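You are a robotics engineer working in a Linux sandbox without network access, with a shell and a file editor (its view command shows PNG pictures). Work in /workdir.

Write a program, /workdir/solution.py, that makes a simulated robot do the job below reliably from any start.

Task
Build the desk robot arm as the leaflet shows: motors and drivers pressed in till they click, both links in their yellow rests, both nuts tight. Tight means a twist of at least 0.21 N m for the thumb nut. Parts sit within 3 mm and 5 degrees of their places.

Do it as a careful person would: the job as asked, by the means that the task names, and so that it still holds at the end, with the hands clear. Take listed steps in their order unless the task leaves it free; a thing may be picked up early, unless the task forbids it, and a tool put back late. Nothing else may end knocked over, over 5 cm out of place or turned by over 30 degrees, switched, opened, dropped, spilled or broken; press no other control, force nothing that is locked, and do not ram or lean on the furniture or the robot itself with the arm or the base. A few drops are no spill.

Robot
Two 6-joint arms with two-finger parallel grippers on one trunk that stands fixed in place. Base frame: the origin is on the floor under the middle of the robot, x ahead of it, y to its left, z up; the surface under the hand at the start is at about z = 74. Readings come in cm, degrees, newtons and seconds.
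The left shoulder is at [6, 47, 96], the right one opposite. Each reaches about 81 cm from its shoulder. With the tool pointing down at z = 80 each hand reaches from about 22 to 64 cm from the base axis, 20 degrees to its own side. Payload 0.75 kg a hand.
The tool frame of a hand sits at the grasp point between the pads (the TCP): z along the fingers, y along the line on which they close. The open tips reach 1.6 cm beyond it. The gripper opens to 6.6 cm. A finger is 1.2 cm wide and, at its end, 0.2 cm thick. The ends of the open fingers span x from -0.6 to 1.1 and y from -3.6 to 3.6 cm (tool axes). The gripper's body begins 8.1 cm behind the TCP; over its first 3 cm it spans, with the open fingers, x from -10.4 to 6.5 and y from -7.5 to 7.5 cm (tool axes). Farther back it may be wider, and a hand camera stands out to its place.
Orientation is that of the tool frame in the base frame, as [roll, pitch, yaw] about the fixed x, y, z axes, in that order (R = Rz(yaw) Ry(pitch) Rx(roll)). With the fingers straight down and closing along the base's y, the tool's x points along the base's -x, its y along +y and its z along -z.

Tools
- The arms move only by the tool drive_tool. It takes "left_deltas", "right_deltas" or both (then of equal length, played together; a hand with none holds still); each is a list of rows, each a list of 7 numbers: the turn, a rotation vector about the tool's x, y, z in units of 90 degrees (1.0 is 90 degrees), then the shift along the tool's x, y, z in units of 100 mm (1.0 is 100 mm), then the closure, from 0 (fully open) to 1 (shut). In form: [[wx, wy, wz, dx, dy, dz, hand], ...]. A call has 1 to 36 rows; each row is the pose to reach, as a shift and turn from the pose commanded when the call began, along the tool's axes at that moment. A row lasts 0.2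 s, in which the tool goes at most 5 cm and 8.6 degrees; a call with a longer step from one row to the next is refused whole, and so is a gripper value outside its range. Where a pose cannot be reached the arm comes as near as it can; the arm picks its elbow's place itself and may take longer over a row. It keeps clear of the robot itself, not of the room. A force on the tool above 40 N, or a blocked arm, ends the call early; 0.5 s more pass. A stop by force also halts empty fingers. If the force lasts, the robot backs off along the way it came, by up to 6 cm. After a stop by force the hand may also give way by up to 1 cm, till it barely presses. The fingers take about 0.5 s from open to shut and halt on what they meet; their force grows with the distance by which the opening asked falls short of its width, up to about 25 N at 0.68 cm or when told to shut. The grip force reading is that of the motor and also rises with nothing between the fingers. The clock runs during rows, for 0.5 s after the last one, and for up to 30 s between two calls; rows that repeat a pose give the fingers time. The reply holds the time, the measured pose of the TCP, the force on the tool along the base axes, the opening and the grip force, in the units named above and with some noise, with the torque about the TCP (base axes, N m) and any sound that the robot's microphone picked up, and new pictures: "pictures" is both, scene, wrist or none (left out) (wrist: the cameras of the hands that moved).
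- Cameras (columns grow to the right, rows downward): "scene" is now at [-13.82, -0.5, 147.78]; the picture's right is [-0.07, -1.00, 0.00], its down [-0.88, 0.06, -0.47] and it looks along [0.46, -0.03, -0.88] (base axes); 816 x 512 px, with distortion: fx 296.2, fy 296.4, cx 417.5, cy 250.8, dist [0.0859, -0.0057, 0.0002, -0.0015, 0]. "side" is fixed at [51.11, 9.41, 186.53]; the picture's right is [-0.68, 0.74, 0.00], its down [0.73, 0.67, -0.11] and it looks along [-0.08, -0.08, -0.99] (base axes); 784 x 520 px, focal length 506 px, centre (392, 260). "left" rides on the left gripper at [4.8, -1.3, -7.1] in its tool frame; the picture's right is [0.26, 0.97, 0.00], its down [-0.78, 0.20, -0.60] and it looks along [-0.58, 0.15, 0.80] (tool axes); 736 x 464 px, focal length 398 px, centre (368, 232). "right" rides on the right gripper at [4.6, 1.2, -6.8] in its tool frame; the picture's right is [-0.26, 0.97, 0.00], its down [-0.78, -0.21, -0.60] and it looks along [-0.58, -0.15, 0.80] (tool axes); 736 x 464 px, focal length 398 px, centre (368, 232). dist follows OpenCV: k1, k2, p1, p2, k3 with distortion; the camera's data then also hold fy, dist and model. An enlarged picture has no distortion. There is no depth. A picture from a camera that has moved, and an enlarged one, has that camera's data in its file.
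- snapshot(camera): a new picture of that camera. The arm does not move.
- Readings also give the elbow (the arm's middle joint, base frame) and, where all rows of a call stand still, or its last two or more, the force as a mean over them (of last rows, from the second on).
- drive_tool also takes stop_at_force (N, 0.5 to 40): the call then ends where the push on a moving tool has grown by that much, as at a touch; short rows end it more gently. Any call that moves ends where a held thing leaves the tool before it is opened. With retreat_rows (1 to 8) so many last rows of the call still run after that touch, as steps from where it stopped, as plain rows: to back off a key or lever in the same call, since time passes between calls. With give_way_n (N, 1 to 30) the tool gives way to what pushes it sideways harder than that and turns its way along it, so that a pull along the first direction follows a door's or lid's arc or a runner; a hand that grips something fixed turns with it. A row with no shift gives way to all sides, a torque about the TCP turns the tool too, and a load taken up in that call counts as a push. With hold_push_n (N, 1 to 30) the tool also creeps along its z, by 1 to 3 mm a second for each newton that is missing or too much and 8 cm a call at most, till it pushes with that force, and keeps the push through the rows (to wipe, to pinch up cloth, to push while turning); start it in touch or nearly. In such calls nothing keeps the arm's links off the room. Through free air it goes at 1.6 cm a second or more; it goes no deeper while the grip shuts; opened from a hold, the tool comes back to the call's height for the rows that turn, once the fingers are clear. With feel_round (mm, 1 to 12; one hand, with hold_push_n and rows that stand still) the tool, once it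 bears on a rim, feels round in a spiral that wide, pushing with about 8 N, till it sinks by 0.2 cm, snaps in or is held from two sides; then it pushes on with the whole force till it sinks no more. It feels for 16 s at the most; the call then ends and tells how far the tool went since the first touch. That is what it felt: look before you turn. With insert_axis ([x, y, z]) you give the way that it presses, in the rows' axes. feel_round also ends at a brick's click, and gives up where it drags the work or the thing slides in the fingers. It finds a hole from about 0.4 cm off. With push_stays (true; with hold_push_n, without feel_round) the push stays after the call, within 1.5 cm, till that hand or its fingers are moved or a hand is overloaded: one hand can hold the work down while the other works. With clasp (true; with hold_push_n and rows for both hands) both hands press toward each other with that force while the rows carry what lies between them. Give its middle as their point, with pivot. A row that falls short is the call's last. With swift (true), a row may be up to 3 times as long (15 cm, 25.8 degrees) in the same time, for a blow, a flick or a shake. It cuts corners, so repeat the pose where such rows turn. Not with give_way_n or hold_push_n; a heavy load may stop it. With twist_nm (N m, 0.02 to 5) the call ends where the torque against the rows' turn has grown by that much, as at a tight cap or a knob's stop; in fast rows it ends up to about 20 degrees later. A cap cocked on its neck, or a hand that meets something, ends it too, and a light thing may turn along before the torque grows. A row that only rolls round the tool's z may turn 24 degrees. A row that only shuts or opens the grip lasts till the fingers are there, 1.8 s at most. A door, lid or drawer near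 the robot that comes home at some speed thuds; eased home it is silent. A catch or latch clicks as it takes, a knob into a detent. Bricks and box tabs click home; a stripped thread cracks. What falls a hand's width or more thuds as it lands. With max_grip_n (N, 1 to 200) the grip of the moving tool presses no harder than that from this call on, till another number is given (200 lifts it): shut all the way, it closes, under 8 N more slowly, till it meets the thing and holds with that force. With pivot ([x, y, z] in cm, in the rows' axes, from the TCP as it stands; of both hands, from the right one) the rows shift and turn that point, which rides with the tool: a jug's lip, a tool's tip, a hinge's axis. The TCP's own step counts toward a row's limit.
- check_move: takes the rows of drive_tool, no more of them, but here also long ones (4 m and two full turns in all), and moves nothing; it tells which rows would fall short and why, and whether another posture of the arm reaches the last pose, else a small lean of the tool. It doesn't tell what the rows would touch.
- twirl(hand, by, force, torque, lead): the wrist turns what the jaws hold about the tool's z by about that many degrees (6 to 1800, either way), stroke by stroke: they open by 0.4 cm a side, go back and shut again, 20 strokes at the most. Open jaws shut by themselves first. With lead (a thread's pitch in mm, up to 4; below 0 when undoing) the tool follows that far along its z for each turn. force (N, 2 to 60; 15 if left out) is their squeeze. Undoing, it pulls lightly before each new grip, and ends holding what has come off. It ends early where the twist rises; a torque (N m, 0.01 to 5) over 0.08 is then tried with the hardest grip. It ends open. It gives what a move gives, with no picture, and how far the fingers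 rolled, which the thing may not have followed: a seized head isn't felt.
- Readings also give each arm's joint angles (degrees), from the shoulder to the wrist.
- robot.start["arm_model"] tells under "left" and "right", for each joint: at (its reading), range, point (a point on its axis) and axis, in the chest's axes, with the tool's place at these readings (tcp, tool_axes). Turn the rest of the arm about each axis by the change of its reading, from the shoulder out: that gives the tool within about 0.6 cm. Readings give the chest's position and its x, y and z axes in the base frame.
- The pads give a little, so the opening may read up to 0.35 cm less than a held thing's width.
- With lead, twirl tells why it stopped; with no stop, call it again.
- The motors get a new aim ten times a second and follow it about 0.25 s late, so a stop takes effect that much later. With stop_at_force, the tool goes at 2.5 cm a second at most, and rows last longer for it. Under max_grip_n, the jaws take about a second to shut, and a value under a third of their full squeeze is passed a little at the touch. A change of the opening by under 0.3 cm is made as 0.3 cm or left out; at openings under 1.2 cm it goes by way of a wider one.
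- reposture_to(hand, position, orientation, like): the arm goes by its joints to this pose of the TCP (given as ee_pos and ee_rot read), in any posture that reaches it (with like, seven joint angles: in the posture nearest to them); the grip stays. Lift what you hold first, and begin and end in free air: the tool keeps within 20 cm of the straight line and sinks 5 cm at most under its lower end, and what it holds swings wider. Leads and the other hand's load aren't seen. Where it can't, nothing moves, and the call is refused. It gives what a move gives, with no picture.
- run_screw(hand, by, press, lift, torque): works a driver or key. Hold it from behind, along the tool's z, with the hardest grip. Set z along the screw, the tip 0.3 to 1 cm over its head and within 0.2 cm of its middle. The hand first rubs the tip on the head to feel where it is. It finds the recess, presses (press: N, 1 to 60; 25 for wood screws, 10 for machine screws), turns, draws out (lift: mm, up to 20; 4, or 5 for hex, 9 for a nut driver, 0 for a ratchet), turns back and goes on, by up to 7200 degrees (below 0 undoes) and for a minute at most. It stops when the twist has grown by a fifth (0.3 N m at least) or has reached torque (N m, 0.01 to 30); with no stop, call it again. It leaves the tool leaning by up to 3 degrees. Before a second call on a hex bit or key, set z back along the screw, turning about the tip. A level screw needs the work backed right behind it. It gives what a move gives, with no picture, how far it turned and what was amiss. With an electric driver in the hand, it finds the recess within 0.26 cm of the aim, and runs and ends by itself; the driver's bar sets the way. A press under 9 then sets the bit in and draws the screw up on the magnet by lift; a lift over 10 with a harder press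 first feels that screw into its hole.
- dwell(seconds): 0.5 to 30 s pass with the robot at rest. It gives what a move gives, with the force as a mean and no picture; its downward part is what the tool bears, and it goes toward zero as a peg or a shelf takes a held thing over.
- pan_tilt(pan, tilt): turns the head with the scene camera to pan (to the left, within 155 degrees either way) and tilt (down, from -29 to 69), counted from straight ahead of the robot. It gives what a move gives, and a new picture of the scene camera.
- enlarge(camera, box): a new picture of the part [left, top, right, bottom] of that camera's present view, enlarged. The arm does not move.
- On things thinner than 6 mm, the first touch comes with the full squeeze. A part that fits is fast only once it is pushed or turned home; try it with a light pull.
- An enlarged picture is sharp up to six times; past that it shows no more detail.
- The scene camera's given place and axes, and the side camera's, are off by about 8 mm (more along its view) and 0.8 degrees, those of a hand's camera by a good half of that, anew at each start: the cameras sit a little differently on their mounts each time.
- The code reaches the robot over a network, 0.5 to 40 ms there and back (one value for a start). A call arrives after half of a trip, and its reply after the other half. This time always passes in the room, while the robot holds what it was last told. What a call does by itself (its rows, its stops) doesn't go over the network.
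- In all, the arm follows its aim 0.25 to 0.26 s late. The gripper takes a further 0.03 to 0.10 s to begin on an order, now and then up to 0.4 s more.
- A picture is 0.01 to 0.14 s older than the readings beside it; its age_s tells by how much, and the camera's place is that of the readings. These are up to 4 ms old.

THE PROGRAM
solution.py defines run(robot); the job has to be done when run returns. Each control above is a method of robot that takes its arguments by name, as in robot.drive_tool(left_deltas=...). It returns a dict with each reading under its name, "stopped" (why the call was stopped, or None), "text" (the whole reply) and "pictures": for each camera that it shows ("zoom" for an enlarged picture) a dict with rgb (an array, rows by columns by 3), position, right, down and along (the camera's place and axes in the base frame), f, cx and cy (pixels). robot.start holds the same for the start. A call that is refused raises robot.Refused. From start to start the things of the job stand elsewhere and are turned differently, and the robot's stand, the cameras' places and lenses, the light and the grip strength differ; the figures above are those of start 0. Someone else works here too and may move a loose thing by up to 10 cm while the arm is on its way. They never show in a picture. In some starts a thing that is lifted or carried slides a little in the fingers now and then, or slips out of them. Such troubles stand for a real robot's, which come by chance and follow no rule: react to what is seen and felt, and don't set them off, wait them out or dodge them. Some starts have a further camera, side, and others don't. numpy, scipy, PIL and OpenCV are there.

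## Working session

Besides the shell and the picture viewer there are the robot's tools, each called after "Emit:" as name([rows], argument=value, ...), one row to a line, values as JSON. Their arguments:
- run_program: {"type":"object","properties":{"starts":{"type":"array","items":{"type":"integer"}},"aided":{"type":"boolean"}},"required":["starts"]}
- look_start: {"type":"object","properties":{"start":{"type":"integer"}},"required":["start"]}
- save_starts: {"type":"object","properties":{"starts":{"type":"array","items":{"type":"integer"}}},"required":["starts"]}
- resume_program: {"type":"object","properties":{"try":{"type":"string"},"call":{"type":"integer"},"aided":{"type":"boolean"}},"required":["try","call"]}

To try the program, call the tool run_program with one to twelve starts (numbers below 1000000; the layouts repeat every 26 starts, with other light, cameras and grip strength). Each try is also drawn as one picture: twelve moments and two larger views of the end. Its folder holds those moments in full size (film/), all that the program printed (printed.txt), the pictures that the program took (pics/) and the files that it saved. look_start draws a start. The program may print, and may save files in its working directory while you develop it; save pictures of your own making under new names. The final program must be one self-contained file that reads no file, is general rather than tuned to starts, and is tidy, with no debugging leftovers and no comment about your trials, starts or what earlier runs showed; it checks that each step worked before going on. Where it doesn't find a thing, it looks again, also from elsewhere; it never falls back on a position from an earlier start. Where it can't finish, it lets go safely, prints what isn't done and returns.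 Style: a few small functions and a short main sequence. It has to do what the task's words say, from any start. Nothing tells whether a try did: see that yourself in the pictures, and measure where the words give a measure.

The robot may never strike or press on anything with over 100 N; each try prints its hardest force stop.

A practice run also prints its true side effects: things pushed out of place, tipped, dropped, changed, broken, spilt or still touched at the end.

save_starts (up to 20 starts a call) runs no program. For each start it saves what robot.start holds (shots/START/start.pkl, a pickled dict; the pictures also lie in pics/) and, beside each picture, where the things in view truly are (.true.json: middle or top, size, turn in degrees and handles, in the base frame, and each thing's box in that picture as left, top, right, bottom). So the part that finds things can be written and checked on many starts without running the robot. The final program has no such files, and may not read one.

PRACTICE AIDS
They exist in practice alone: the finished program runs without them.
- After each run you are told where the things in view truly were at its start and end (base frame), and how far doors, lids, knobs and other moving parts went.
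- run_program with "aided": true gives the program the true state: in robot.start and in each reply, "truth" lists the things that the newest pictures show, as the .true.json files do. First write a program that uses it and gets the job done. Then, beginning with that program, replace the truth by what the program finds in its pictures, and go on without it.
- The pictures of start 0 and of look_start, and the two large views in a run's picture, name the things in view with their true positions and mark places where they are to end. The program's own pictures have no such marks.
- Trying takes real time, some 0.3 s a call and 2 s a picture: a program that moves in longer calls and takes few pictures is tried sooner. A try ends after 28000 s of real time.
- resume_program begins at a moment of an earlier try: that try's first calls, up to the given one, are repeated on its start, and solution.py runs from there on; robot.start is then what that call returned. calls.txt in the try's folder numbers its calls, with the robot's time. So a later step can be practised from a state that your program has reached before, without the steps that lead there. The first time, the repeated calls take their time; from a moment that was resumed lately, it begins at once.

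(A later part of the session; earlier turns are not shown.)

```bash
cd /workdir; (OMP_NUM_THREADS=1 timeout 500 python3 dev/t_sim.py 5 6 7 9 10 11 > /tmp/sim_a.txt 2>&1 &) ; (OMP_NUM_THREADS=1 timeout 500 python3 dev/t_sim.py 14 18 48 1 4 16 19 > /tmp/sim_b.txt 2>&1 &) ; cat src/f_find.py src/g_plan.py src/e_calib.py
```

```text
# ---------------------------------------------------------------- finding things on the table

Thing = namedtuple("Thing", "kind pose")


def overview(robot):
    """The whole table as one sharp view, put together from enlarged pieces of the head camera's picture."""
    whole = robot.pan_tilt(pan=0, tilt=49)["pictures"]["scene"]
    rgb, focal, centre = np.zeros((900, 2100, 3), np.uint8), 1150, np.array([1050, 420])
    half = whole["f"] * np.array([0.35, 0.22])
    for aim in ((-0.5, -0.13), (0.5, -0.13), (0, -0.13), (-0.6, 0.17), (0.6, 0.17), (0, 0.17)):
        middle = np.clip(whole["f"] * np.array(aim) + (whole["cx"], whole["cy"]), half, whole["rgb"].shape[1::-1] - half)
        piece = robot.enlarge(camera="scene", box=[*map(int, middle - half), *map(int, middle + half)])["pictures"]["zoom"]
        scale = focal / piece["f"]
        shift = centre - scale * np.array([piece["cx"], piece["cy"]]) + (scale - 1) / 2
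        cv2.warpAffine(piece["rgb"], np.c_[scale * np.eye(2), shift], (2100, 900), rgb, cv2.INTER_CUBIC, cv2.BORDER_TRANSPARENT)
    return View({"rgb": rgb, "f": focal, "cx": centre[0], "cy": centre[1]}, camera_pose(piece))


def read_table(view):
    """The view's colours relative to the bare table's, and the outline of the table in the view."""
    small = cv2.resize(view.rgb, None, fx=0.1, fy=0.1, interpolation=cv2.INTER_AREA)
    v, u = np.mgrid[-1:1:small.shape[0] * 1j, -1:1:small.shape[1] * 1j]
    terms = np.dstack([u ** i * v ** j for i in range(3) for j in range(3 - i)])
    middle = (abs(u) < 0.45) & (abs(v - 0.15) < 0.3)
    plain = np.median(small[middle], axis=0)
    for _ in range(8):
        labels = cv2.connectedComponents((abs(small / plain - 1).max(2) < 0.1).astype(np.uint8), connectivity=4)[1]
        bare = labels == 1 + np.bincount(labels[middle], minlength=2)[1:].argmax()
        plain = np.maximum(terms @ np.linalg.lstsq(terms[bare], small[bare], rcond=None)[0], 40).astype(np.float32)
    colours = cv2.cvtColor(view.smooth / cv2.resize(plain, view.mask.shape[::-1]), cv2.COLOR_RGB2HSV)
    colours[..., 0] = (colours[..., 0] + 30) % 360 - 30
    return colours, cv2.convexHull(np.argwhere(bare)[:, ::-1] * 10 + 5)[:, 0]


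def on_table(view, pixels):
    rays = np.c_[(pixels - view.centre) / view.focal, np.ones(len(pixels))] @ view.camera[:3, :3].T
    return view.camera[:3, 3] + rays * (TABLE - view.camera[2, 3]) / rays[:, 2:]


def scatter(corners, n, evenness):
    return np.random.default_rng(0).dirichlet(np.full(len(corners), evenness), n) @ corners


def likely_places(view, shade, kind):
    """Poses on the table in which the thing would fill a patch of its colour, with their scores."""
    body = max(kind.shape.lumps, key=lambda lump: np.ptp(lump[:, :2], axis=0).min())
    middle, extent = body.mean(0) * [1, 1, 0], np.ptp(body[:, :2], axis=0)
    inside, rim, step = scatter(body - middle, 60, 2 / len(body)), Shape(), 0.3 + extent.max() / 50
    rim.loop(rect(*(extent + 4 * step), 0), 2 * step)
    spots = np.mgrid[18:86:step, -72:72:step, TABLE:TABLE + 1].reshape(3, -1).T
    spots = spots[sample(cv2.blur(shade, (21, 21)), view.project(spots + body[:, 2].mean() * UP))[:, 0] > 0.12]
    places = []
    for yaw in np.arange(-kind.period / 2, kind.period / 2, min(kind.period / 3, 15, 100 / extent.max())) if len(spots) else ():
        T = pose(yaw=yaw)
        front = rim.edges[apply(T, rim.edges[:, 3:6])[:, 1] < 0.3, :3]
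        filled, spilt = (sample(shade, view.project(spots[:, None] + apply(T, p))).mean((1, 2)) for p in (inside, front))
        match = filled - 0.6 * spilt
        for _ in range(3):
            best = spots[match.argmax()]
            places.append((match.max(), pose(best) @ T @ pose(-middle)))
            match = match * (np.linalg.norm(spots - best, axis=1) > 0.7 * extent.max())
    return sorted(places, key=lambda place: -place[0])[:24]


def shade_of(view, colours, outline, kind):
    """Where the uncovered part of the table has the colour of this kind."""
    shade = np.any([cv2.inRange(colours, *span) for span in kind.colours], axis=0) & (view.mask == 0)
    return cv2.blur(shade * cv2.fillConvexPoly(np.zeros(shade.shape, np.float32), outline, 1), (5, 5))


def search(view, colours, outline, kind, hints=()):
    """The pose of the likeliest upright thing of this kind, or None."""
    places = likely_places(view, shade_of(view, colours, outline, kind), kind)
    places = [(match, *slide(view, kind.shape, T, 14)) for match, T in places + [(0.9, T) for T in hints] if match > 0.3]
    spread = (1, 1, 1, 0.8, 0.8, 8) if kind.name == "base" else (1, 1, 0.1, 0.3, 0.3, 8)
    fits = [(match, refine([view], kind.shape, T, spread, level(T), (8, 5, 3, 2, 2)))
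            for match, _, T in sorted(places, key=lambda place: -place[0] - 2 * place[1])[:8]]
    fits = [(match / 2 + fit.share, fit.pose) for match, fit in fits if match > 0.45 and fit.share > 0.55]
    return max(fits, key=lambda found: found[0], default=(0, None))[1]


def attitudes(kind):
    """The kinds as which a part may lie on the table."""
    return [kind] * (kind is not ROD) + [other for other in FALLEN if other.name == kind.name]


def patches(view, colours, outline, kind):
    """The likeliest spots where a part of this kind may lie, whichever way up."""
    shade, spots = shade_of(view, colours, outline, kind), []
    for match, T in sorted((place for state in attitudes(kind) for place in likely_places(view, shade, state)), key=lambda place: -place[0]):
        if match > 0.2 and all(np.linalg.norm(T[:3, 3] - spot) > 4 for spot in spots):
            spots.append(T[:3, 3])
    return spots[:4]


def lying_spread(kind):
    return 1, 1, 0.1, 0.4, 5 if kind.fall else 0.4, 8


def identify(view, kind, spot):
    """How a part of this kind lies near the spot in a close view: its kind and pose, or None."""
    found = []
    for state in attitudes(kind):
        yaws = np.arange(0, state.period, min(40 / np.ptp(state.shape.edges[:, 0]), state.period / 2))
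        for _, T in sorted((slide(view, state.shape, pose(spot, yaw), 42, 2, 3) for yaw in yaws), key=lambda start: -start[0])[:5]:
            fit = refine([view], state.shape, view.lowered(T), lying_spread(state))
            found.append((fit.share, state, level(fit.pose)))
    share, state, T = max(found, key=lambda option: option[0])
    note("  identify", kind.name, spot[:2], sorted({(s.fall.angle if s.fall else 0, round(max(f[0] for f in found if f[1] is s), 2)) for _, s, _ in found})); keep(view, state.shape, T)  # DBG
    return Thing(state, T) if share > 0.55 else None
# ---------------------------------------------------------------- planning

class Terrain:
    """The heights of all that stands on the table, widened by four margins."""

    MARGINS = (0.2, 0.4, 0.8, 2.4)

    def __init__(self, shape):
        heights = np.full((500, 800), TABLE, np.float32)
        for lump in sorted(shape.lumps, key=lambda lump: lump[:, 2].max()):
            cv2.fillConvexPoly(heights, cv2.convexHull(self.cells(lump)[:, ::-1].copy()), float(lump[:, 2].max()))
        discs = [cv2.getStructuringElement(cv2.MORPH_ELLIPSE, (round(10 * margin) + 1,) * 2) for margin in self.MARGINS]
        self.maps = np.array([cv2.dilate(heights, disc) + 0.6 * margin for disc, margin in zip(discs, self.MARGINS)])

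    def cells(self, points):
        return np.clip(5 * points[:, :2] + (0.5, 400.5), 0, (499, 799)).astype(np.int32)

    def gaps(self, points, margins=3):
        row, column = self.cells(points).T
        return points[:, 2] - self.maps[np.minimum(margins, 3), row, column]


def outposts(shape, n=90):
    """Points on the corners, edges and faces of a shape."""
    return np.vstack([np.r_[lump, scatter(lump, n, 1.2 / len(lump))] for lump in shape.lumps])


@cache
def hand_points(opening):
    """Points on the hand, and for each the number of the margin that it has to keep."""
    points = np.r_[outposts(fingers(opening)), hand_body()]
    return points, np.digitize(-points[:, 2], (1.0, 5.9))


def forearm_points(arm, T):
    q = arm.inverse(T)
    wrist, back = T[:3, 3] - arm.hand * T[:3, 2], -(turn(UP, q[0]) @ turn(Y, q[1] + q[2]))[:, 2]
    return wrist + np.arange(0, 24, 1.5)[:, None] * back - 3.5 * UP


def grasp_of(grip, lean):
    """The tool's pose in the frame of the thing that it holds."""
    return grip.frame @ upright(UP * 0.5 * abs(np.sin(lean * RAD)), 0, lean) @ pose((-0.3, 0, -1.62))


BACK = pose((0, 0, -5))
Hold = namedtuple("Hold", "cost arm grip lean pose")


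def holds(terrain, arm, kind, T, spare, rise=1.5, spin=0, least=0):
    """All ways in which the arm can hold the thing at T, open by spare, back away, and raise or spin it, with the least leeway."""
    for grip in kind.grips:
        points, margins = hand_points(min(grip.width + spare, 6.6))
        for lean, yaw in product(kind.leans, np.arange(0, 360, kind.period)):
            alike, grasp = T @ pose(yaw=yaw), grasp_of(grip, lean)
            tool = alike @ grasp
            if arm.leeway(tool) < least:
                continue
            near = [tool, tool @ pose((0, 0, -2))] + [alike @ pose(yaw=turned) @ grasp for turned in (-spin, spin) if spin]
            near += [alike @ grasp_of(grip, lean + part * grip.swing) for part in (1 / 3, 2 / 3, 1) if grip.swing]
            leeway = min(map(arm.leeway, near + [tool @ BACK, pose(UP * rise) @ tool]))
            if leeway < least or terrain.gaps(forearm_points(arm, tool)).min() < 0:
                continue
            if all(terrain.gaps(apply(P, points), margins).min() > 0 for P in near):
                crowding = np.clip(-terrain.gaps(apply(tool, points), margins + 1), 0, 1).sum()
                askew = abs(wrap(yaw_of(alike @ grip.frame) - bearing_to(arm, T[:3, 3])))
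                strain = max(8 - leeway, 0) + max(45 - arm.inverse(tool)[2], 0) / 7
                yield Hold(abs(lean) / 4 + strain + min(crowding / 2, 12) + askew / 40 + 2 * (not grip.fine), arm, grip, lean, alike)


def cheapest(options):
    """The best of these holds for each arm, grip and lean."""
    ranked = sorted(options, key=lambda hold: -hold.cost)
    return {(hold.arm.side, id(hold.grip), hold.lean): hold for hold in ranked}


def pair(takes, gives):
    """The cost of the best way to take a thing and give it up in one and the same hold, and these two holds."""
    return min(((takes[key].cost + gives[key].cost, takes[key], gives[key]) for key in takes.keys() & gives.keys()),
               key=lambda found: found[0], default=(np.inf, None, None))


def travel(arm, terrain, goal):
    """Go to the goal over all that lies between, no higher than needed."""
    points = hand_points(arm.opening)[0]
    if arm.load:
        points = np.r_[points, apply(arm.load.pose, outposts(arm.load.kind.shape))]
    path = [arm.tool] + arm.sweep(arm.tool, goal, 2.2 if arm.load else 3.0)
    needs = np.array([-terrain.gaps(np.r_[apply(T, points), forearm_points(arm, T)]).min() for T in path])
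    apart = np.maximum(abs(np.arange(len(path))[:, None] - np.arange(len(path))) - 1, 0)
    lifts = np.maximum((needs - 1.2 * apart).max(1), 0)
    path = [arm.within_reach(pose(UP * lift) @ T) for T, lift in zip(path, lifts)]
    if lifts[0] > 0.1:
        arm.move(path[0])
    arm.follow(path[1:])
    if lifts[-1] > 0.1:
        arm.move(goal, 1.2)
# ---------------------------------------------------------------- calibration

Sighting = namedtuple("Sighting", "arm joints round fit")

# Views of the base from far and from near: the spot on its long axis, the hand's roll and lean, the camera's height.
FAR_VIEWS = ((0, 0, 0, 24), (0, -55, 0, 22), (0, 55, 0, 22), (0, 0, 22, 22), (0, 30, -12, 31), (0, -30, 10, 31))
NEAR_VIEWS = ((8, 0, 0, 20), (6, 80, 0, 20), (-2, 25, 8, 21), (0, -30, 0, 21), (6, -80, 0, 20))


def upright(place, yaw=0.0, lean=0.0):
    """A tool pose whose camera looks toward yaw, with the fingers leaning that way from straight down."""
    return pose(place, axes=turn(UP, yaw) @ turn(Y, -lean) @ DOWN)


def bearing_to(arm, place):
    return np.degrees(np.arctan2(place[1] - arm.shoulder[1], place[0] - arm.shoulder[0]))


def viewpoint(arm, spot, roll, lean, height):
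    """The tool's pose for a look at the spot, as nearly as the arm reaches."""
    goal = upright((0, 0, 0), bearing_to(arm, spot) + roll, lean)
    camera = goal @ arm.mount
    goal[:3, 3] = spot + camera[:3, 2] * height / camera[2, 2] - camera[:3, 3]
    for _ in range(25):
        goal[:2, 3] += unit(arm.shoulder[:2] - goal[:2, 3]) * (arm.leeway(goal) < 6)
    return goal


def fit_arms(arms, sightings, bases):
    """Find the joint offsets and camera mounts with which each round of sightings shows one base lying on the table."""
    places = np.array([[*T[:2, 3], yaw_of(T)] for T in bases])

    def unpack(x):
        return x[:24].reshape(2, 12), [pose((*place[:2], TABLE), place[2]) for place in x[24:].reshape(-1, 3)]

    def misses(x):
        owns, poses = unpack(x)
        errors = [(x[24:] - places.ravel()) / 10, (owns / np.repeat([3, 3, 0.03, 0.004], 3)).ravel()]
        for arm, joints, k, fit in sightings:
            own = owns[arms.index(arm)]
            seen = inv(arm.forward(joints + own[:6]) @ arm.seen_mount @ twist(own[6:])) @ poses[k]
            doubt = 0.25 * np.linalg.inv(fit.information) + np.diag([0.03] * 3 + [0.0015] * 3) ** 2
            errors.append(np.linalg.solve(np.linalg.cholesky(doubt), untwist(inv(fit.pose) @ seen)))
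        return np.concatenate(errors)

    guess = np.concatenate([np.r_[arm.offsets, untwist(inv(arm.seen_mount) @ arm.mount)] for arm in arms] + [places.ravel()])
    owns, poses = unpack(least_squares(misses, guess, loss="soft_l1", f_scale=2, x_scale="jac", max_nfev=30).x)
    for arm, own in zip(arms, owns):
        arm.offsets, arm.mount = own[:6], arm.seen_mount @ twist(own[6:])
    return poses


def sight_base(view, guess):
    starts = [slide(view, BASE.shape, pose(UP * lift) @ guess @ pose(yaw=yaw), 72, 2.5, 3)
              for yaw in (-8, -4, 0, 4, 8) for lift in (-1, 1)]
    starts = [T for _, T in sorted(starts, key=lambda found: -found[0])[:4]]
    fits = [refine([view], BASE.shape, T, (3, 3, 3, 6, 6, 6), reaches=(14, 10, 8, 6, 4, 3, 2, 2)) for T in starts]
    fits.append(refine([view], BASE.shape, view.lowered(slide(view, BASE.shape, guess, 40)[1]), (3, 3, 3, 6, 6, 6)))
    return max(fits, key=lambda fit: fit.share)


def calibrate(bench, views):
    """Look at the bare base with each hand, and so learn where the hands truly are and where it lies."""
    bench.bases.append(bench.base)
    for arm in bench.arms:
        bench.clear_for(arm)
        for along, *attitude in views:
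            spot = apply(bench.base, (along * np.sign(bench.base[1, 0] * arm.shoulder[1]), 0, 0))
            travel(arm, bench.terrain(), viewpoint(arm, spot, *attitude))
            view = arm.look()
            fit = sight_base(view, bench.base)
            note("  calib", arm.side, fit.share, fit.count, untwist(inv(bench.base) @ fit.pose) * [1, 1, 1, 57, 57, 57])  # DBG
            if fit.share > 0.55 and fit.count > 150:
                bench.sightings.append(Sighting(arm, arm.joints, len(bench.bases) - 1, fit._replace(pose=inv(view.camera) @ fit.pose)))
                bench.bases = fit_arms(bench.arms, bench.sightings, bench.bases)
                bench.base = bench.bases[-1]
        if sum(sighting.arm is arm for sighting in bench.sightings) < 3:
            raise Mishap(f"the {arm.side} hand does not see the base")
    bench.survey(trusted=True)
```

```bash
cd /workdir; for d in runs/035_*; do echo -n "$d: "; grep -E '=====' $d/log.txt | awk '{printf "%s ", $2}'; echo; done; cat /tmp/sim_a.txt /tmp/sim_b.txt | cut -c1-220
```

```text
runs/035_start130: 84 270 334 415 460 511 557 593 677 714 838 1024 1074 1112 1164 1203 1263 1424 1462 1512 
runs/035_start131: 86 360 426 579 702 784 829 945 1088 1161 1251 1429 1510 1560 1612 1688 1777 2014 2060 2123 
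runs/035_start132: 86 218 281 359 401 437 489 693 778 818 915 1080 1132 1186 
runs/035_start133: 84 314 379 457 496 558 616 653 743 781 853 1016 1069 1111 1189 1229 1277 1438 1507 1571 
runs/035_start134: 85 336 399 452 515 583 630 712 801 842 882 1044 1105 1147 1193 1244 1335 1535 1588 1648 
runs/035_start138: 84 500 563 647 689 729 790 826 873 919 982 1146 1195 1296 1353 1393 1510 1673 1717 1779 
runs/035_start142: 87 328 393 445 485 589 636 720 805 853 949 1118 1184 1257 1329 1387 1446 1765 1834 2399 
runs/035_start150: 85 390 454 513 591 663 710 785 898 935 997 1158 1213 1282 1398 1452 1555 1796 1844 2078 
runs/035_start151: 86 244 308 341 398 
runs/035_start152: 84 258 322 393 484 585 679 776 864 900 1004 1382 1441 1491 1537 1602 1688 
runs/035_start154: 85 226 290 360 402 452 512 548 597 634 680 840 899 970 1110 1146 1224 1398 
runs/035_start155: 85 227 292 335 398 464 522 565 676 716 754 920 1023 1229 1286 1323 1407 1583 1629 1683 
5 [bush>33,21 l0] [nut>51,-21 r0] [driver>36,-24 r0] [bearing>30,-33 r-8] drag2 [cup>48,-15 r22] r8/95#99 r0/58#308 l8/42#205 l0/69#234 l0/80#395 l0/65#230 l0/78#252 l0/68#441 l0/69#552 r0/44#368 [short m>39,-33 r-32] r0
6 [bush>36,-24 r0] [cup>51,21 l0] [bearing>36,39 l0] drag2 [cup>48,0 l16] r16/102#184 [driver>51,24 l34] l0/52#231 [driver>48,-21 r34] r0/73#279 l0/69#237 l0/80#394 l0/65#238 l0/78#262 l0/68#455 l0/69#566 l16/43#156 r0/4
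14 [cup>33,21 l0] [small g>36,-30 r0] [large g>33,-39 r0] [bearing>45,24 l0] drag2 [cup>48,0 l16] r16/102#170 l0/52#229 l8/42#206 l0/69#238 l0/80#392 l0/65#241 l8/87#371 r16/49#127 l0/69#566 [bearing>51,21 l46] l16/43#15
18 [forearm>36,-28 r0] [cup>39,27 l0] [small g>30,33 l0] [bearing>30,-42 r0] drag2 [cup>48,0 l16] r16/102#141 l0/52#241 l8/42#205 l0/69#250 l0/80#389 l0/65#263 l0/78#297 l0/68#488 l0/69#577 r0/44#291 [short m>54,-27 r40]
```

```bash
cd /workdir; cat src/a_geom.py src/c_models.py src/d_arm.py
```

```text
from collections import namedtuple
from contextlib import suppress
from functools import cache
from itertools import product

import cv2
import numpy as np
from scipy.optimize import least_squares
from scipy.spatial import ConvexHull
from scipy.spatial.transform import Rotation

RAD = np.pi / 180
X, Y, UP = np.eye(3)
DOWN = np.diag([-1.0, 1.0, -1.0])
TABLE = 74.0


def turn(axis, degrees):
    return cv2.Rodrigues(np.asarray(axis, float) * degrees * RAD)[0]


def pose(place=(0, 0, 0), yaw=0.0, axes=None):
    T = np.eye(4)
    T[:3, :3] = turn(UP, yaw) if axes is None else axes
    T[:3, 3] = place
    return T


def inv(T):
    return pose(-T[:3, :3].T @ T[:3, 3], axes=T[:3, :3].T)


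def apply(T, points):
    return np.asarray(points, float) @ T[:3, :3].T + T[:3, 3]


def twist(v):
    """The pose for a shift v[:3] (cm) and a rotation vector v[3:] (radians)."""
    return pose(v[:3], axes=cv2.Rodrigues(np.array(v[3:], float))[0])


def untwist(T):
    return np.r_[T[:3, 3], Rotation.from_matrix(T[:3, :3]).as_rotvec()]


def unit(v):
    v = np.asarray(v, float)
    return v / np.maximum(np.linalg.norm(v, axis=-1, keepdims=True), 1e-9)


def wrap(angle, period=360.0):
    return (angle + period / 2) % period - period / 2


def yaw_of(T):
    return np.degrees(np.arctan2(T[1, 0], T[0, 0]))


def lean_of(T):
    return np.degrees(np.arccos(np.clip(T[2, 2], -1, 1)))


def level(T, height=TABLE):
    return pose((*T[:2, 3], height), yaw_of(T))


def ring(r, z, n=24, at=(0, 0), start=0.0):
    a = np.radians(start + np.arange(n) * 360 / n)
    return np.c_[at[0] + r * np.cos(a), at[1] + r * np.sin(a), np.full(n, z)]


def rect(x, y, z, at=(0, 0)):
    return np.array([[at[0] + i * x / 2, at[1] + j * y / 2, z] for i, j in ((1, 1), (-1, 1), (-1, -1), (1, -1))])
# ---------------------------------------------------------------- the kit and the hand (cm)

def socket(x, y, low, high, wall):
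    shape = Shape()
    for a, b in zip(rect(x, y, low), np.roll(rect(x, y, low), 1, 0)):
        outer = np.array([a, b])
        inner = outer - np.sign(outer) * [wall, wall, 0]
        shape.lump(outer, inner, outer + UP * (high - low), inner + UP * (high - low - 0.25))
    shape.loop(rect(x, y, high), 0.4)
    return shape


def rest(height):
    shape = Shape()
    shape.loop(rect(1.2, 4.39, -0.545), 0.45)
    shape.lump(rect(1.2, 4.39, -0.545), rect(1.2, 4.39, 0))
    shape.lump(rect(1.0, 1.2, 1.5 - height), rect(1.0, 1.2, -0.545))
    for i in (-1, 1):
        shape.line((0.6 * i, -1.85, 0), (0.6 * i, 1.85, 0), 8)
        shape.line((-0.6, 2.195 * i, 0.86), (0.6, 2.195 * i, 0.86), 3)
        shape.lump(rect(1.2, 0.35, 0, (0, 2.02 * i)), rect(1.2, 0.15, 0.86, (0, 2.12 * i)))
        for j in (-1, 1):
            shape.line((0.6 * j, 2.195 * i, -0.545), (0.6 * j, 2.195 * i, 0.86), 3)
    return shape


def base_shape():
    shape, post, cup = Shape(), (-8.49, -3.0), (11.36, -2.5)
    shape.loop(rect(28.79, 12.79, 0.877), 0.7, 0.605)
    shape.lump(rect(30, 14, 0.1), rect(30, 14, 1.12), rect(29.27, 13.27, 1.48))
    shape.loop(rect(9.51, 3.96, 1.56, (1.38, -4.6)), 0.45)
    shape.circle(1.835, 3.92, 40, post)
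    shape.circle(1.865, 1.48, 30, post)
    shape.sides(1.865, 1.48, 3.92, 6, post)
    shape.drum(1.835, 1.48, 3.92, post)
    shape.sides(0.49, 3.92, 8.08, 10, post)
    shape.drum(0.49, 3.92, 8.08, post)
    shape.drum(0.38, 8.08, 9.3, post)
    shape.circle(0.3, 9.4, 12, post)
    shape.join(socket(3.5, 3.5, 1.48, 1.98, 0.27), pose((-12.11, -3.0, 0)))
    shape.loop(rect(2.96, 2.96, 1.73, (-12.11, -3.0)), 0.4)
    for x in (-1.21, 3.97):
        shape.join(socket(2.28, 2.87, 1.56, 2.23, 0.3), pose((x, -4.6, 0)))
        shape.loop(rect(2.28, 2.87, 1.56, (x, -4.6)), 0.45)
        shape.loop(rect(1.68, 2.27, 1.56, (x, -4.6)), 0.45)
    for r, z in ((1.75, 1.83), (1.75, 1.48), (1.33, 1.48)):
        shape.circle(r, z, 24, cup)
    outer, inner = ring(1.75, 1.48, 12, cup), ring(1.33, 1.48, 12, cup)
    for i in range(12):
        wall = np.array([outer[i], outer[i - 1], inner[i], inner[i - 1]])
        shape.lump(wall, wall + 0.35 * UP)
    shape.join(rest(4.85), pose((0.88, 2.29, 4.85), 30))
    return shape.join(rest(8.38), pose((8.37, -0.88, 8.38), -30))


def fingers(opening):
    """The two fingers in the tool frame."""
    shape = Shape()
    sections = ((1.62, 0.795, -0.205, 0, 0.165), (-2.5, 1.625, -1.695, 0.415, 1.985),
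                (-3.4, 2.6, -2.1, 0.5, 2.45), (-6, 2.9, -3, 0.7, 2.7))
    for side in (1, -1):
        tip, middle, knee, root = (np.array([[x, side * (opening / 2 + y), z] for x, y in
                                             ((front, inner), (back, inner), (back, outer), (front, outer))])
                                   for z, front, back, inner, outer in sections)
        shape.line(tip[0], tip[1], 8)
        shape.line(tip[0], tip[3], 2)
        shape.line(tip[1], middle[1], 16)
        shape.line(tip[3], middle[3], 16)
        shape.lump(tip, middle)
        shape.lump(middle, knee, root)
    return shape


def turned(circles, drums):
    """A round part from its rims (radius, height) and its drums (radius, from, to; a cone with a top radius)."""
    shape = Shape()
    for r, z in circles:
        shape.circle(r, z, int(14 + 16 * r))
    for r, low, high, *top in drums:
        shape.drum(r, low, high, (0, 0), *top)
        if not top:
            shape.sides(r, low, high, int(2 + 3 * (high - low)))
    return shape


def gear(teeth, root, tip, hub, top, bore):
    shape = turned([(hub - 0.05, top), (bore, top), (hub, 0.8), (bore, 0)], [(hub, 0.8, top)])
    shape.drum(tip, 0, 0.8)
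    for k in range(teeth):
        left, right = (apply(pose(yaw=k * 360 / teeth), np.c_[np.linspace(root, tip, 3), side * np.array([0.165, 0.145, 0.06]), [0.8] * 3])
                       for side in (-1, 1))
        for a, b, c in (left, right):
            shape.line(a, b, 1)
            shape.line(b, c, 1)
            shape.line(c, c - 0.8 * UP, 1)
            shape.line(a - 0.8 * UP, b - 0.8 * UP, 1)
        shape.line(left[2] - 0.8 * UP, right[2] - 0.8 * UP, 1)
    return shape


def motor(top):
    shape = turned([(1.1, top + 0.22), (0.17, top + 1.7)], [(0.25, top + 0.3, top + 1.6)])
    shape.drum(1.05, top, top + 0.22)
    shape.lump(rect(2.72, 2.72, 0.05), rect(2.72, 2.72, top - 0.05))
    for side, z in ((2.7, top - 0.06), (2.77, top - 0.51), (2.73, 0.55), (2.79, 0.11)):
        shape.loop(rect(side, side, z), 0.4)
    for x, y, _ in rect(2.32, 2.32, 0):
        shape.sides(0.23, 0.7, top - 0.7, 4, (x, y))
    return shape


def driver():
    shape = Shape()
    for x, y, low, high in ((1.6, 2.2, 0.02, 0.85), (1.8, 2.4, 0.85, 0.95), (1.4, 1.79, 0.95, 2.38)):
        shape.lump(rect(x, y, low), rect(x, y, high))
    shape.loop(rect(1.59, 2.2, 0.02), 0.25)
    shape.loop(rect(1.83, 2.43, 0.91), 0.2)
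    for x in np.arange(-2, 3) * 0.313:
        shape.loop(rect(0.155, 1.786, 2.38, (x, 0)), 0.45)
        for corner in rect(0.155, 1.786, 1.34, (x, 0)):
            shape.line(corner, corner + UP, 1)
    return shape


def link(length):
    """A link with its hexagon at the origin and its other end on the x axis."""
    shape, arc = Shape(), ring(1, 0, 28, start=90)[:15]
    for z in (0.01, 1.36):
        for side, x in ((1, 0), (-1, length)):
            shape.add(side * 1.78 * arc + (x, 0, z), np.cross(UP, arc))
            shape.line((0, side * 1.78, z), (length, side * 1.78, z), 26)
    shape.lump(*(side * 1.78 * arc + (x, 0, z) for side, x in ((1, 0), (-1, length)) for z in (0, 1.36)))
    shape.loop(ring(1.13, 2.1, 6), 0.3)
    shape.loop(ring(1.13, 1.38, 6), 0.4)
    shape.lump(ring(1.13, 2.1, 6), ring(1.13, 1.38, 6))
    shape.circle(0.52, 2.1, 18)
    return shape


def upper_link():
    post = turned([(1.5, 2.75), (1.59, 1.4), (0.3, 8.0)], [(1.59, 1.4, 2.72), (0.49, 2.75, 6.7), (0.39, 6.8, 7.9)])
    shape = link(12).join(post, pose((12, 0, 0)))
    shape.loop(rect(2.97, 2.97, 1.66, (8.39, 0)), 0.4)
    return shape.join(socket(3.44, 3.44, 1.4, 1.88, 0.25), pose((8.39, 0, 0)))


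def forearm():
    shape = link(11)
    shape.circle(0.84, 1.4, 26, (11, 0))
    return shape


def block():
    shape = Shape()
    shape.loop(rect(5, 5, 3.1), 0.5)
    shape.loop(rect(5, 5, 0), 0.5)
    shape.lump(rect(5, 5, 0), rect(5, 5, 3.1))
    for corner in rect(5, 5, 0):
        shape.line(corner, corner + 3.1 * UP, 5)
    return shape


def slab(x, y, z):
    shape = Shape()
    shape.lump(rect(x, y, 0), rect(x, y, z))
    return shape


def leaflet():
    """The leaflet, leaning back from the middle of its foot."""
    shape, slope = Shape(), pose(axes=turn(Y, -60))
    shape.loop(apply(slope, rect(30, 42.3, 0.2, (15, 0))), 0.6)
    shape.lump(apply(slope, rect(7, 42.3, 0, (3.5, 0))), apply(slope, rect(7, 42.3, 0.3, (3.5, 0))))
    for x in np.arange(8.5, 30, 3):
        shape.lump(apply(slope, rect(3, 42.2, 0, (x, 0))), apply(slope, rect(3, 42.2, 0.3, (x, 0))))
    return shape


def hand_body():
    """Points all through the boxes that make up the hand behind its fingers."""
    boxes = ((-3.5, 3.5, 8, -7.7, -13), (-4.5, 4.5, 5, -13, -24), (2.8, 7.2, 3.2, -6, -12.5), (-10.9, -2.9, 4, -8.1, -17.5))
    return np.vstack([np.mgrid[back:front:6j, -side:side:(1.3 * side + 1) * 1j, near:far:4j].reshape(3, -1).T
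                      for back, front, side, near, far in boxes])


# Hue, saturation and brightness, from and to, in a picture in which the table is a grey of brightness 1.
WHITE, DARK = [((-30, 0, 1.14), (330, 0.28, 9))], [((-30, 0, 0), (330, 0.35, 0.68))]
RED, ORANGE, WOOD, BRASS, GREEN, BLUE, PURPLE = ([((low, 0.35, 0.15), (high, 1, 9))] for low, high in
                                                 ((-15, 11), (11, 28), (20, 35), (32, 55), (110, 175), (200, 240), (255, 300)))

# period: the turn after which a thing looks the same. A grip's frame lies between the fingertips, which close along its y.
LEANS = (0, 8, -8, 16, -16, 22, -24, 28, -32, 34, 40, 46, 51)
Kind = namedtuple("Kind", "name shape colours period grips leans fall", defaults=((), LEANS, None))
Grip = namedtuple("Grip", "frame width fine swing", defaults=(0,))


def across(width, height, x=0.0, yaws=(0,), fine=True):
    """Grips on a thing; only the fine ones will do for putting it in."""
    return [Grip(pose((x, 0, height), yaw), width, fine) for yaw in yaws]


BASE = Kind("base", base_shape(), DARK, 360)
LEAFLET = Kind("leaflet", leaflet(), WHITE + DARK, 70)
BLOCK = Kind("block", block(), WOOD, 90, across(5, 2.3, -1.7), (24, 30, 36, 42, 48))
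UPPER_LINK = Kind("upper link", upper_link(), ORANGE, 360,
                  across(3.56, 0.35, 1.2, (0, 180)) + across(3.56, 0.35, 4.6, (0, 180), False)
                  + across(3.18, 1.7, 12, range(0, 360, 30), False))
FOREARM = Kind("forearm link", forearm(), WHITE, 360,
               across(3.56, 0.35, 1.5, (0, 180)) + across(3.56, 0.35, 8, (0, 180), False) + across(1.96, 1.55, 0, (60, 120, 240, 300)))
LARGE_GEAR = Kind("large gear", gear(24, 2.15, 2.6, 1.39, 1.8, 0.58), WHITE, 15, across(2.78, 1.0))
SMALL_GEAR = Kind("small gear", gear(12, 0.95, 1.4, 0.69, 1.7, 0.28), BLUE, 30, across(1.38, 1.0))
TALL_MOTOR = Kind("tall motor", motor(4.6), DARK, 90, across(2.8, 2.6) + across(3.8, 2.6, 0, (45,), False))
SHORT_MOTOR = Kind("short motor", motor(3.2), DARK, 90, across(2.8, 1.6) + across(3.8, 1.6, 0, (45,), False))
DRIVER = Kind("driver", driver(), PURPLE, 180, across(1.8, 1.25) + across(1.4, 1.25, 0, (90,))
              + across(2.2, 1.25, 0, (38, -38), False))
BEARING = Kind("bearing", turned([(1.24, 0.9), (0.78, 0.9), (0.54, 0.86), (1.48, 0.84), (1.48, 0.06)],
                                 [(1.48, 0.05, 0.88)]), DARK, 15, across(2.96, 0.3))
CUP = Kind("cup", turned([(1.29, 0.03), (0.89, 1.3), (0.88, 2.29), (0.54, 2.4)],
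                         [(1.28, 0, 0.85, 0.7), (0.89, 1.3, 2.38)]), GREEN, 15, across(1.75, 1.55))
BUSH = Kind("bush", turned([(0.47, 0), (0.77, 0.04), (1.18, 1.43), (1.14, 2.38), (0.47, 2.4)],
                           [(0.79, 0, 1.43), (1.18, 1.43, 2.38)]), RED, 15, across(2.36, 1.7))
NUT = Kind("nut", turned([(0.48, 0), (0.77, 0), (0.8, 0.53), (1.41, 0.55), (1.32, 1.6), (0.51, 1.6)],
                         [(0.8, 0, 0.5), (1.41, 0.55, 1.55)]), BRASS, 15, across(2.8, 0.75, -0.3))
KNOB = turned([(0.98, 10.11), (0.98, 11.59)], [(0.98, 10.11, 11.55)])
ROD = Kind("rod", turned([(0.4, 0.1)], [(0.4, 0.1, 10.11)]).join(KNOB, pose()), DARK, 15, across(1.92, 10.5), (0, -8, -16))
HANDLES = ((Kind("pedestal", None, None, 15, across(3.7, 2.1, 0.2), range(20, 65, 4)), pose((-8.49, -3, 0))),
           (Kind("rest", None, None, 180, across(4.4, 6.9) + across(1.2, 6.9, 0, (90,)), range(20, 70, 4)), pose((8.37, -0.88, 0), -30)))

# A part that has fallen over by an angle. It is stood up by quarter turns about the point that lies this far (middle) up its axis.
Fall = namedtuple("Fall", "kind angle middle yaw")
SWINGS = {90: -40, -90: 50}  # the hand's turn for this, and the lean with which it begins


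def resting(fall):
    """The pose of the fallen part on the table, with its top toward x and its middle over the origin."""
    T = pose(axes=turn(Y, fall.angle) @ turn(UP, fall.yaw)) @ pose(-fall.middle * UP)
    return pose(-UP * apply(T, np.vstack(fall.kind.shape.lumps))[:, 2].min()) @ T


def grip_height(fall):
    return max(apply(resting(fall), fall.middle * UP)[2] - 0.55, 0.5)


def fallen(kind, angle, width, middle, yaw=0):
    """A fallen part as a kind of its own."""
    fall = Fall(kind, angle, middle, yaw)
    grips = [Grip(pose(UP * grip_height(fall), facing), width, False, swing) for facing, swing in ((0, 0), (180, 0), (0, 90), (180, -90))]
    return Kind(kind.name, Shape().join(kind.shape, resting(fall)), kind.colours, kind.period if angle == 180 else 360, grips, LEANS, fall)


FALLEN = (fallen(NUT, 90, 2.8, 1.05), fallen(NUT, 180, 2.8, 1.05), fallen(BUSH, 90, 2.36, 1.9), fallen(BUSH, 180, 2.36, 1.9),
          fallen(SMALL_GEAR, 90, 2.75, 0.4), fallen(SMALL_GEAR, 128, 2.75, 0.4), fallen(SMALL_GEAR, 180, 2.75, 0.4),
          fallen(LARGE_GEAR, 180, 5.15, 0.4), fallen(CUP, 100, 1.75, 1.8), fallen(BEARING, 90, 2.96, 0.45),
          fallen(DRIVER, 96, 1.8, 1.7), fallen(DRIVER, 98, 1.4, 1.7, 90), fallen(DRIVER, 180, 2.2, 0.45),
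          fallen(TALL_MOTOR, 90, 2.8, 3.0), fallen(SHORT_MOTOR, 90, 2.8, 2.0), fallen(ROD, 87, 1.92, 10.8))

# A seat lies on the base or on the part of an earlier step. Its part meets it this high (entry) above its place.
Step = namedtuple("Step", "kind parent seat entry")
STEPS = {
    "cup": Step(CUP, "base", pose((11.36, -2.5, 1.5)), 0.4),
    "first driver": Step(DRIVER, "base", pose((-1.21, -4.6, 1.56)), 0.7),
    "second driver": Step(DRIVER, "base", pose((3.97, -4.6, 1.56)), 0.7),
    "shoulder bearing": Step(BEARING, "base", pose((-8.49, -3, 3.92)), 5.5),
    "tall motor": Step(TALL_MOTOR, "base", pose((-12.11, -3, 1.5)), 0.5),
    "upper link": Step(UPPER_LINK, "base", pose((-8.49, -3, 4.83), 30), 4.6),
    "shoulder small gear": Step(SMALL_GEAR, "tall motor", pose((0, 0, 4.8), 15), 1.5),
    "shoulder large gear": Step(LARGE_GEAR, "upper link", pose((0, 0, 1.4)), 3.2),
    "shoulder nut": Step(NUT, "upper link", pose((0, 0, 3.2)), 1.3),
    "elbow bearing": Step(BEARING, "upper link", pose((12, 0, 2.73)), 5.3),
    "short motor": Step(SHORT_MOTOR, "upper link", pose((8.39, 0, 1.4)), 0.5),
    "forearm link": Step(FOREARM, "upper link", pose((12, 0, 3.6), -60), 4.4),
    "elbow small gear": Step(SMALL_GEAR, "short motor", pose((0, 0, 3.4), 15), 1.5),
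    "elbow large gear": Step(LARGE_GEAR, "forearm link", pose((0, 0, 1.4)), 3.0),
    "elbow nut": Step(NUT, "forearm link", pose((0, 0, 3.2)), 1.1),
    "bush": Step(BUSH, "forearm link", pose((11, 0, 0)), 1.4),
    "rod": Step(ROD, "bush", pose((0, 0, -6)), 8.25),
}
# ---------------------------------------------------------------- the arms

class Mishap(Exception):
    """Something went wrong that a new look and another try may mend."""


class Arm:
    """One arm. Its poses are true ones: the readings, corrected by the offsets that calibrate() finds."""

    PLAY = np.array([0.15, 1.1, 0.35, 0.12, 0.2, 0.13])  # degrees by which friction holds each joint back
    STIFFNESS = np.array([165, 175, 420, 65, 105, 17])  # N m per radian

    def __init__(self, robot, side):
        self.robot, self.side = robot, side
        model = robot.start["arm_model"][side]
        shoulder, elbow, wrist, tcp = np.array([*(model["point"][i] for i in (1, 3, 5)), model["tcp"]])
        self.shoulder = shoulder + np.round(robot.start["chest position"], 1)
        self.upper, self.fore, self.hand = np.linalg.norm([elbow - shoulder, wrist - elbow, tcp - wrist], axis=1)
        bend = np.degrees(np.arccos((elbow - shoulder)[2] / self.upper)) - model["at"][1]
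        self.limits = np.array(model["range"])[[0, 1, 3, 4, 5, 6]] + np.array([[0, bend, -bend, 0, 0, 0]]).T
        self.offsets, self.slack, self.lead = np.zeros((3, 6))
        self.closure, self.load, self.clicked = 0.0, None, False
        self.read(robot.start)
        self.mount = self.seen_mount = self.find_mount(robot.start["pictures"][side])

    def forward(self, q):
        plane = turn(UP, q[0])
        fore = plane @ turn(Y, q[1] + q[2])
        axes = fore @ turn(UP, q[3]) @ turn(Y, q[4]) @ turn(UP, q[5])
        upper = plane @ turn(Y, q[1])[:, 2]
        return pose(self.shoulder + self.upper * upper + self.fore * fore[:, 2] + self.hand * axes[:, 2], axes=axes)

    def inverse(self, T):
        x, y, z = T[:3, 3] - self.hand * T[:3, 2] - self.shoulder
        cosine = (x * x + y * y + z * z - self.upper ** 2 - self.fore ** 2) / (2 * self.upper * self.fore)
        waist, elbow = np.arctan2(y, x), np.arccos(np.clip(cosine, -1, 1))
        lift = np.arctan2(np.hypot(x, y), z) - np.arctan2(self.fore * np.sin(elbow), self.upper + self.fore * np.cos(elbow))
        R = (turn(UP, waist / RAD) @ turn(Y, (lift + elbow) / RAD)).T @ T[:3, :3]
        return np.degrees([waist, lift, elbow, np.arctan2(R[1, 2], R[0, 2]), np.arccos(R[2, 2]), np.arctan2(R[2, 1], -R[2, 0])])

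    def leeway(self, T):
        """By how many degrees the joints stay clear of their ends and of a stretched elbow or wrist."""
        q = self.inverse(T) - self.offsets
        return min(*(self.limits[:, 1] - 2 - abs(q)), q[2] - 14, q[2] + self.offsets[2] - 14, q[4] - 12, 120 - abs(q[3]))

    def within_reach(self, T):
        wrist = T[:3, 3] - self.hand * T[:3, 2] - self.shoulder
        excess = np.linalg.norm(wrist) - 0.995 * (self.upper + self.fore)
        return pose(-unit(wrist * [1, 1, 0]) * 1.1 * max(excess, 0)) @ T

    def read(self, reply):
        self.reply = reply
        axes = Rotation.from_euler("xyz", reply[self.side + "_ee_rot"], degrees=True).as_matrix()
        self.joints = self.inverse(pose(reply[self.side + "_ee_pos"], axes=axes))
        self.opening = reply[self.side + "_opening"]
        self.clicked |= any(line.startswith("heard") and ("snap" in line or "click" in line) for line in reply["text"].splitlines())

    @property
    def tool(self):
        return self.forward(self.joints + self.offsets)

    def rows(self, path):
        """The rows for these poses. Each joint is led by the lag that its friction gives it."""
        aims, before = [self.forward(self.joints + self.lead)], self.joints + self.lead - self.slack
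        for T in path:
            q = self.inverse(T) - self.offsets
            self.slack = np.clip(self.slack + (q - before) * self.PLAY / 0.04, -self.PLAY, self.PLAY)
            aims += self.line(aims[-1], self.forward(q + self.slack), 4.1)
            before = q
        return [self.row(aim) for aim in aims[1:]], before + self.slack

    def row(self, aim):
        step = untwist(inv(self.forward(self.joints + self.lead)) @ aim)
        return [*map(float, step[3:] / (90 * RAD)), *map(float, step[:3] / 10), self.closure]

    def drive(self, rows, aim, touching=False, pictures="none", **options):
        """Run the rows and note how far the command now leads the joints; in touch, that is what presses."""
        before = self.joints
        self.read(self.robot.drive_tool(**{self.side + "_deltas": rows}, pictures=pictures, **options))
        self.lead = aim - self.joints
        if self.reply["stopped"]:
            self.slack, self.lead = np.zeros((2, 6))
        elif not touching:
            sliding = self.slack / self.PLAY * (self.joints - before) > 0.2
            self.slack = self.lead = np.where(sliding, self.slack, np.clip(self.lead, -self.PLAY, self.PLAY))
        if self.load and self.opening < self.load.grip.width - 0.7:
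            raise Mishap(f"the {self.load.kind.name} slipped out of the fingers")
        if self.reply["stopped"] and not touching:
            raise Mishap(self.reply["stopped"])

    def line(self, a, b, pace):
        shift, spin = b[:3, 3] - a[:3, 3], Rotation.from_matrix(a[:3, :3].T @ b[:3, :3]).as_rotvec(degrees=True)
        n = int(max(np.linalg.norm(shift) / pace, np.linalg.norm(spin) / (2 * pace))) + 1
        return [pose(a[:3, 3] + shift * i / n, axes=a[:3, :3] @ turn(spin, i / n)) for i in range(1, n + 1)]

    def sweep(self, a, b, pace):
        """Poses from a to b along which the wrist goes straight and the hand turns as its joints allow."""
        p, q = self.inverse(a), self.inverse(b)
        wrists = [T[:3, 3] - self.hand * T[:3, 2] for T in (a, b)]
        leans = [Rotation.from_matrix((turn(UP, j[0]) @ DOWN).T @ T[:3, :3] @ turn(UP, -j[5])).as_rotvec() for T, j in ((a, p), (b, q))]
        for n in range(1, 200):
            path = []
            for k in np.arange(n + 1) / n:
                wrist = wrists[0] + k * (wrists[1] - wrists[0])
                waist = np.degrees(np.arctan2(*(wrist - self.shoulder)[1::-1]))
                axes = turn(UP, waist) @ DOWN @ turn(leans[0] + k * (leans[1] - leans[0]), 1 / RAD) @ turn(UP, p[5] + k * (q[5] - p[5]))
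                path.append(pose(wrist + self.hand * axes[:, 2], axes=axes))
            if all(len(self.line(u, v, pace)) == 1 for u, v in zip(path, path[1:])):
                return path[1:]

    def follow(self, path, **options):
        for first in range(0, len(path), 18):
            self.drive(*self.rows(path[first:first + 18]), **options)

    def move(self, goal, pace=2.0, **options):
        self.follow(self.line(self.forward(self.joints + self.lead - self.slack + self.offsets), goal, pace), **options)

    def miss(self, goal):
        error = untwist(inv(self.tool) @ goal)
        return np.linalg.norm(error[:3]) + 4 * np.linalg.norm(error[3:])

    def settle(self, goal, within=0.15):
        for _ in range(5):
            if self.miss(goal) < within:
                break
            self.move(goal, 0.7)

    def levers(self, point):
        """For a degree of each joint: how far a point that rides with the tool goes, and how far the tool turns."""
        about = pose(point)
        moved = [inv(about) @ self.forward(self.joints + self.offsets + step) @ inv(self.tool) @ about for step in np.eye(6) * 0.01]
        return np.array([untwist(T) for T in moved]) * 100 / [1, 1, 1, RAD, RAD, RAD]

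    def lead_through(self, leads, rest=0):
        aims = [self.forward(self.joints + lead) for lead in (self.lead, *leads)]
        rows = [self.row(T) for a, b in zip(aims, aims[1:]) for T in self.line(a, b, 1.5)]
        self.drive(rows + rows[-1:] * rest, self.joints + leads[-1], touching=True)

    def nudge(self, point, shift, spin):
        """Shift a point a little and spin the tool about the vertical. Waist and elbow, which stick most, keep still."""
        step = np.zeros(6)
        step[[1, 3, 4, 5]] = np.linalg.solve(self.levers(point)[np.ix_([1, 3, 4, 5], [0, 1, 2, 5])].T, [*shift, spin])
        self.lead_through([self.lead + step])

    def roll(self, degrees, **options):
        """Turn the last joint alone. Gives the twist that the hand then bears."""
        n = int(abs(degrees) / 20) + 1
        rows = [[0, 0, float(degrees * min(i, n) / n / 90), 0, 0, 0, self.closure] for i in range(1, n + 2)]
        self.drive(rows, self.joints + self.lead + np.eye(6)[5] * degrees, touching=True, **options)
        return self.reply[self.side + "_moment"][2]

    def press(self, force, sway=0.0, spin=0.0):
        """Lead each joint just so far that the fingertips bear straight down with this force, swaying and spinning to and fro first."""
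        levers, phases = self.levers(apply(self.tool, (0, 0, 1.6))), np.arange(24 * (sway > 0), -1, -1) * np.pi / 4
        forces = np.c_[sway * np.cos(phases) * (phases > 0), sway * np.sin(phases), np.full(len(phases), -force)]
        leads = forces @ levers[:, :3].T / (100 * RAD ** 2 * self.STIFFNESS)
        self.slack = np.zeros(6)
        self.lead_through(leads + np.outer(spin * np.sin(phases * 2 / 3), np.linalg.inv(levers)[5]), 1)

    def grip(self, opening, **options):
        self.closure = float(np.clip(1 - opening / 6.6, 0, 1))
        self.drive([[0, 0, 0, 0, 0, 0, self.closure]] * 2, self.joints + self.lead, touching=True, **options)

    def look(self):
        """A new view of the hand's camera, with the fingers masked."""
        self.drive([[0, 0, 0, 0, 0, 0, self.closure]], self.joints + self.lead, touching=True, pictures="wrist")
        view = View(self.reply["pictures"][self.side], self.tool @ self.mount)
        view.cover(fingers(self.opening), self.tool)
        return view

    def find_mount(self, picture):
        """The camera's true place on the hand, from where the fingers show."""
        shape, spread = fingers(self.opening), (0.5, 0.5, 0.5, 0.25, 0.25, 0.25)
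        dark = View(picture, np.eye(4))
        dark.rgb, dark.smooth = np.clip(dark.rgb, 40, 110), np.clip(dark.smooth, 40, 110)
        given = inv(camera_pose(picture)) @ self.tool
        T = max((slide(dark, shape, pose(unit(given[:3, 3]) * d) @ given, 90, 3, 3) for d in np.arange(-2.1, 2.2, 0.3)),
                key=lambda found: found[0])[1]
        T = refine([dark], shape, T, spread, given, (8, 6, 4)).pose
        return inv(refine([View(picture, np.eye(4))], shape, T, spread, given, (3, 2, 2)).pose)
```

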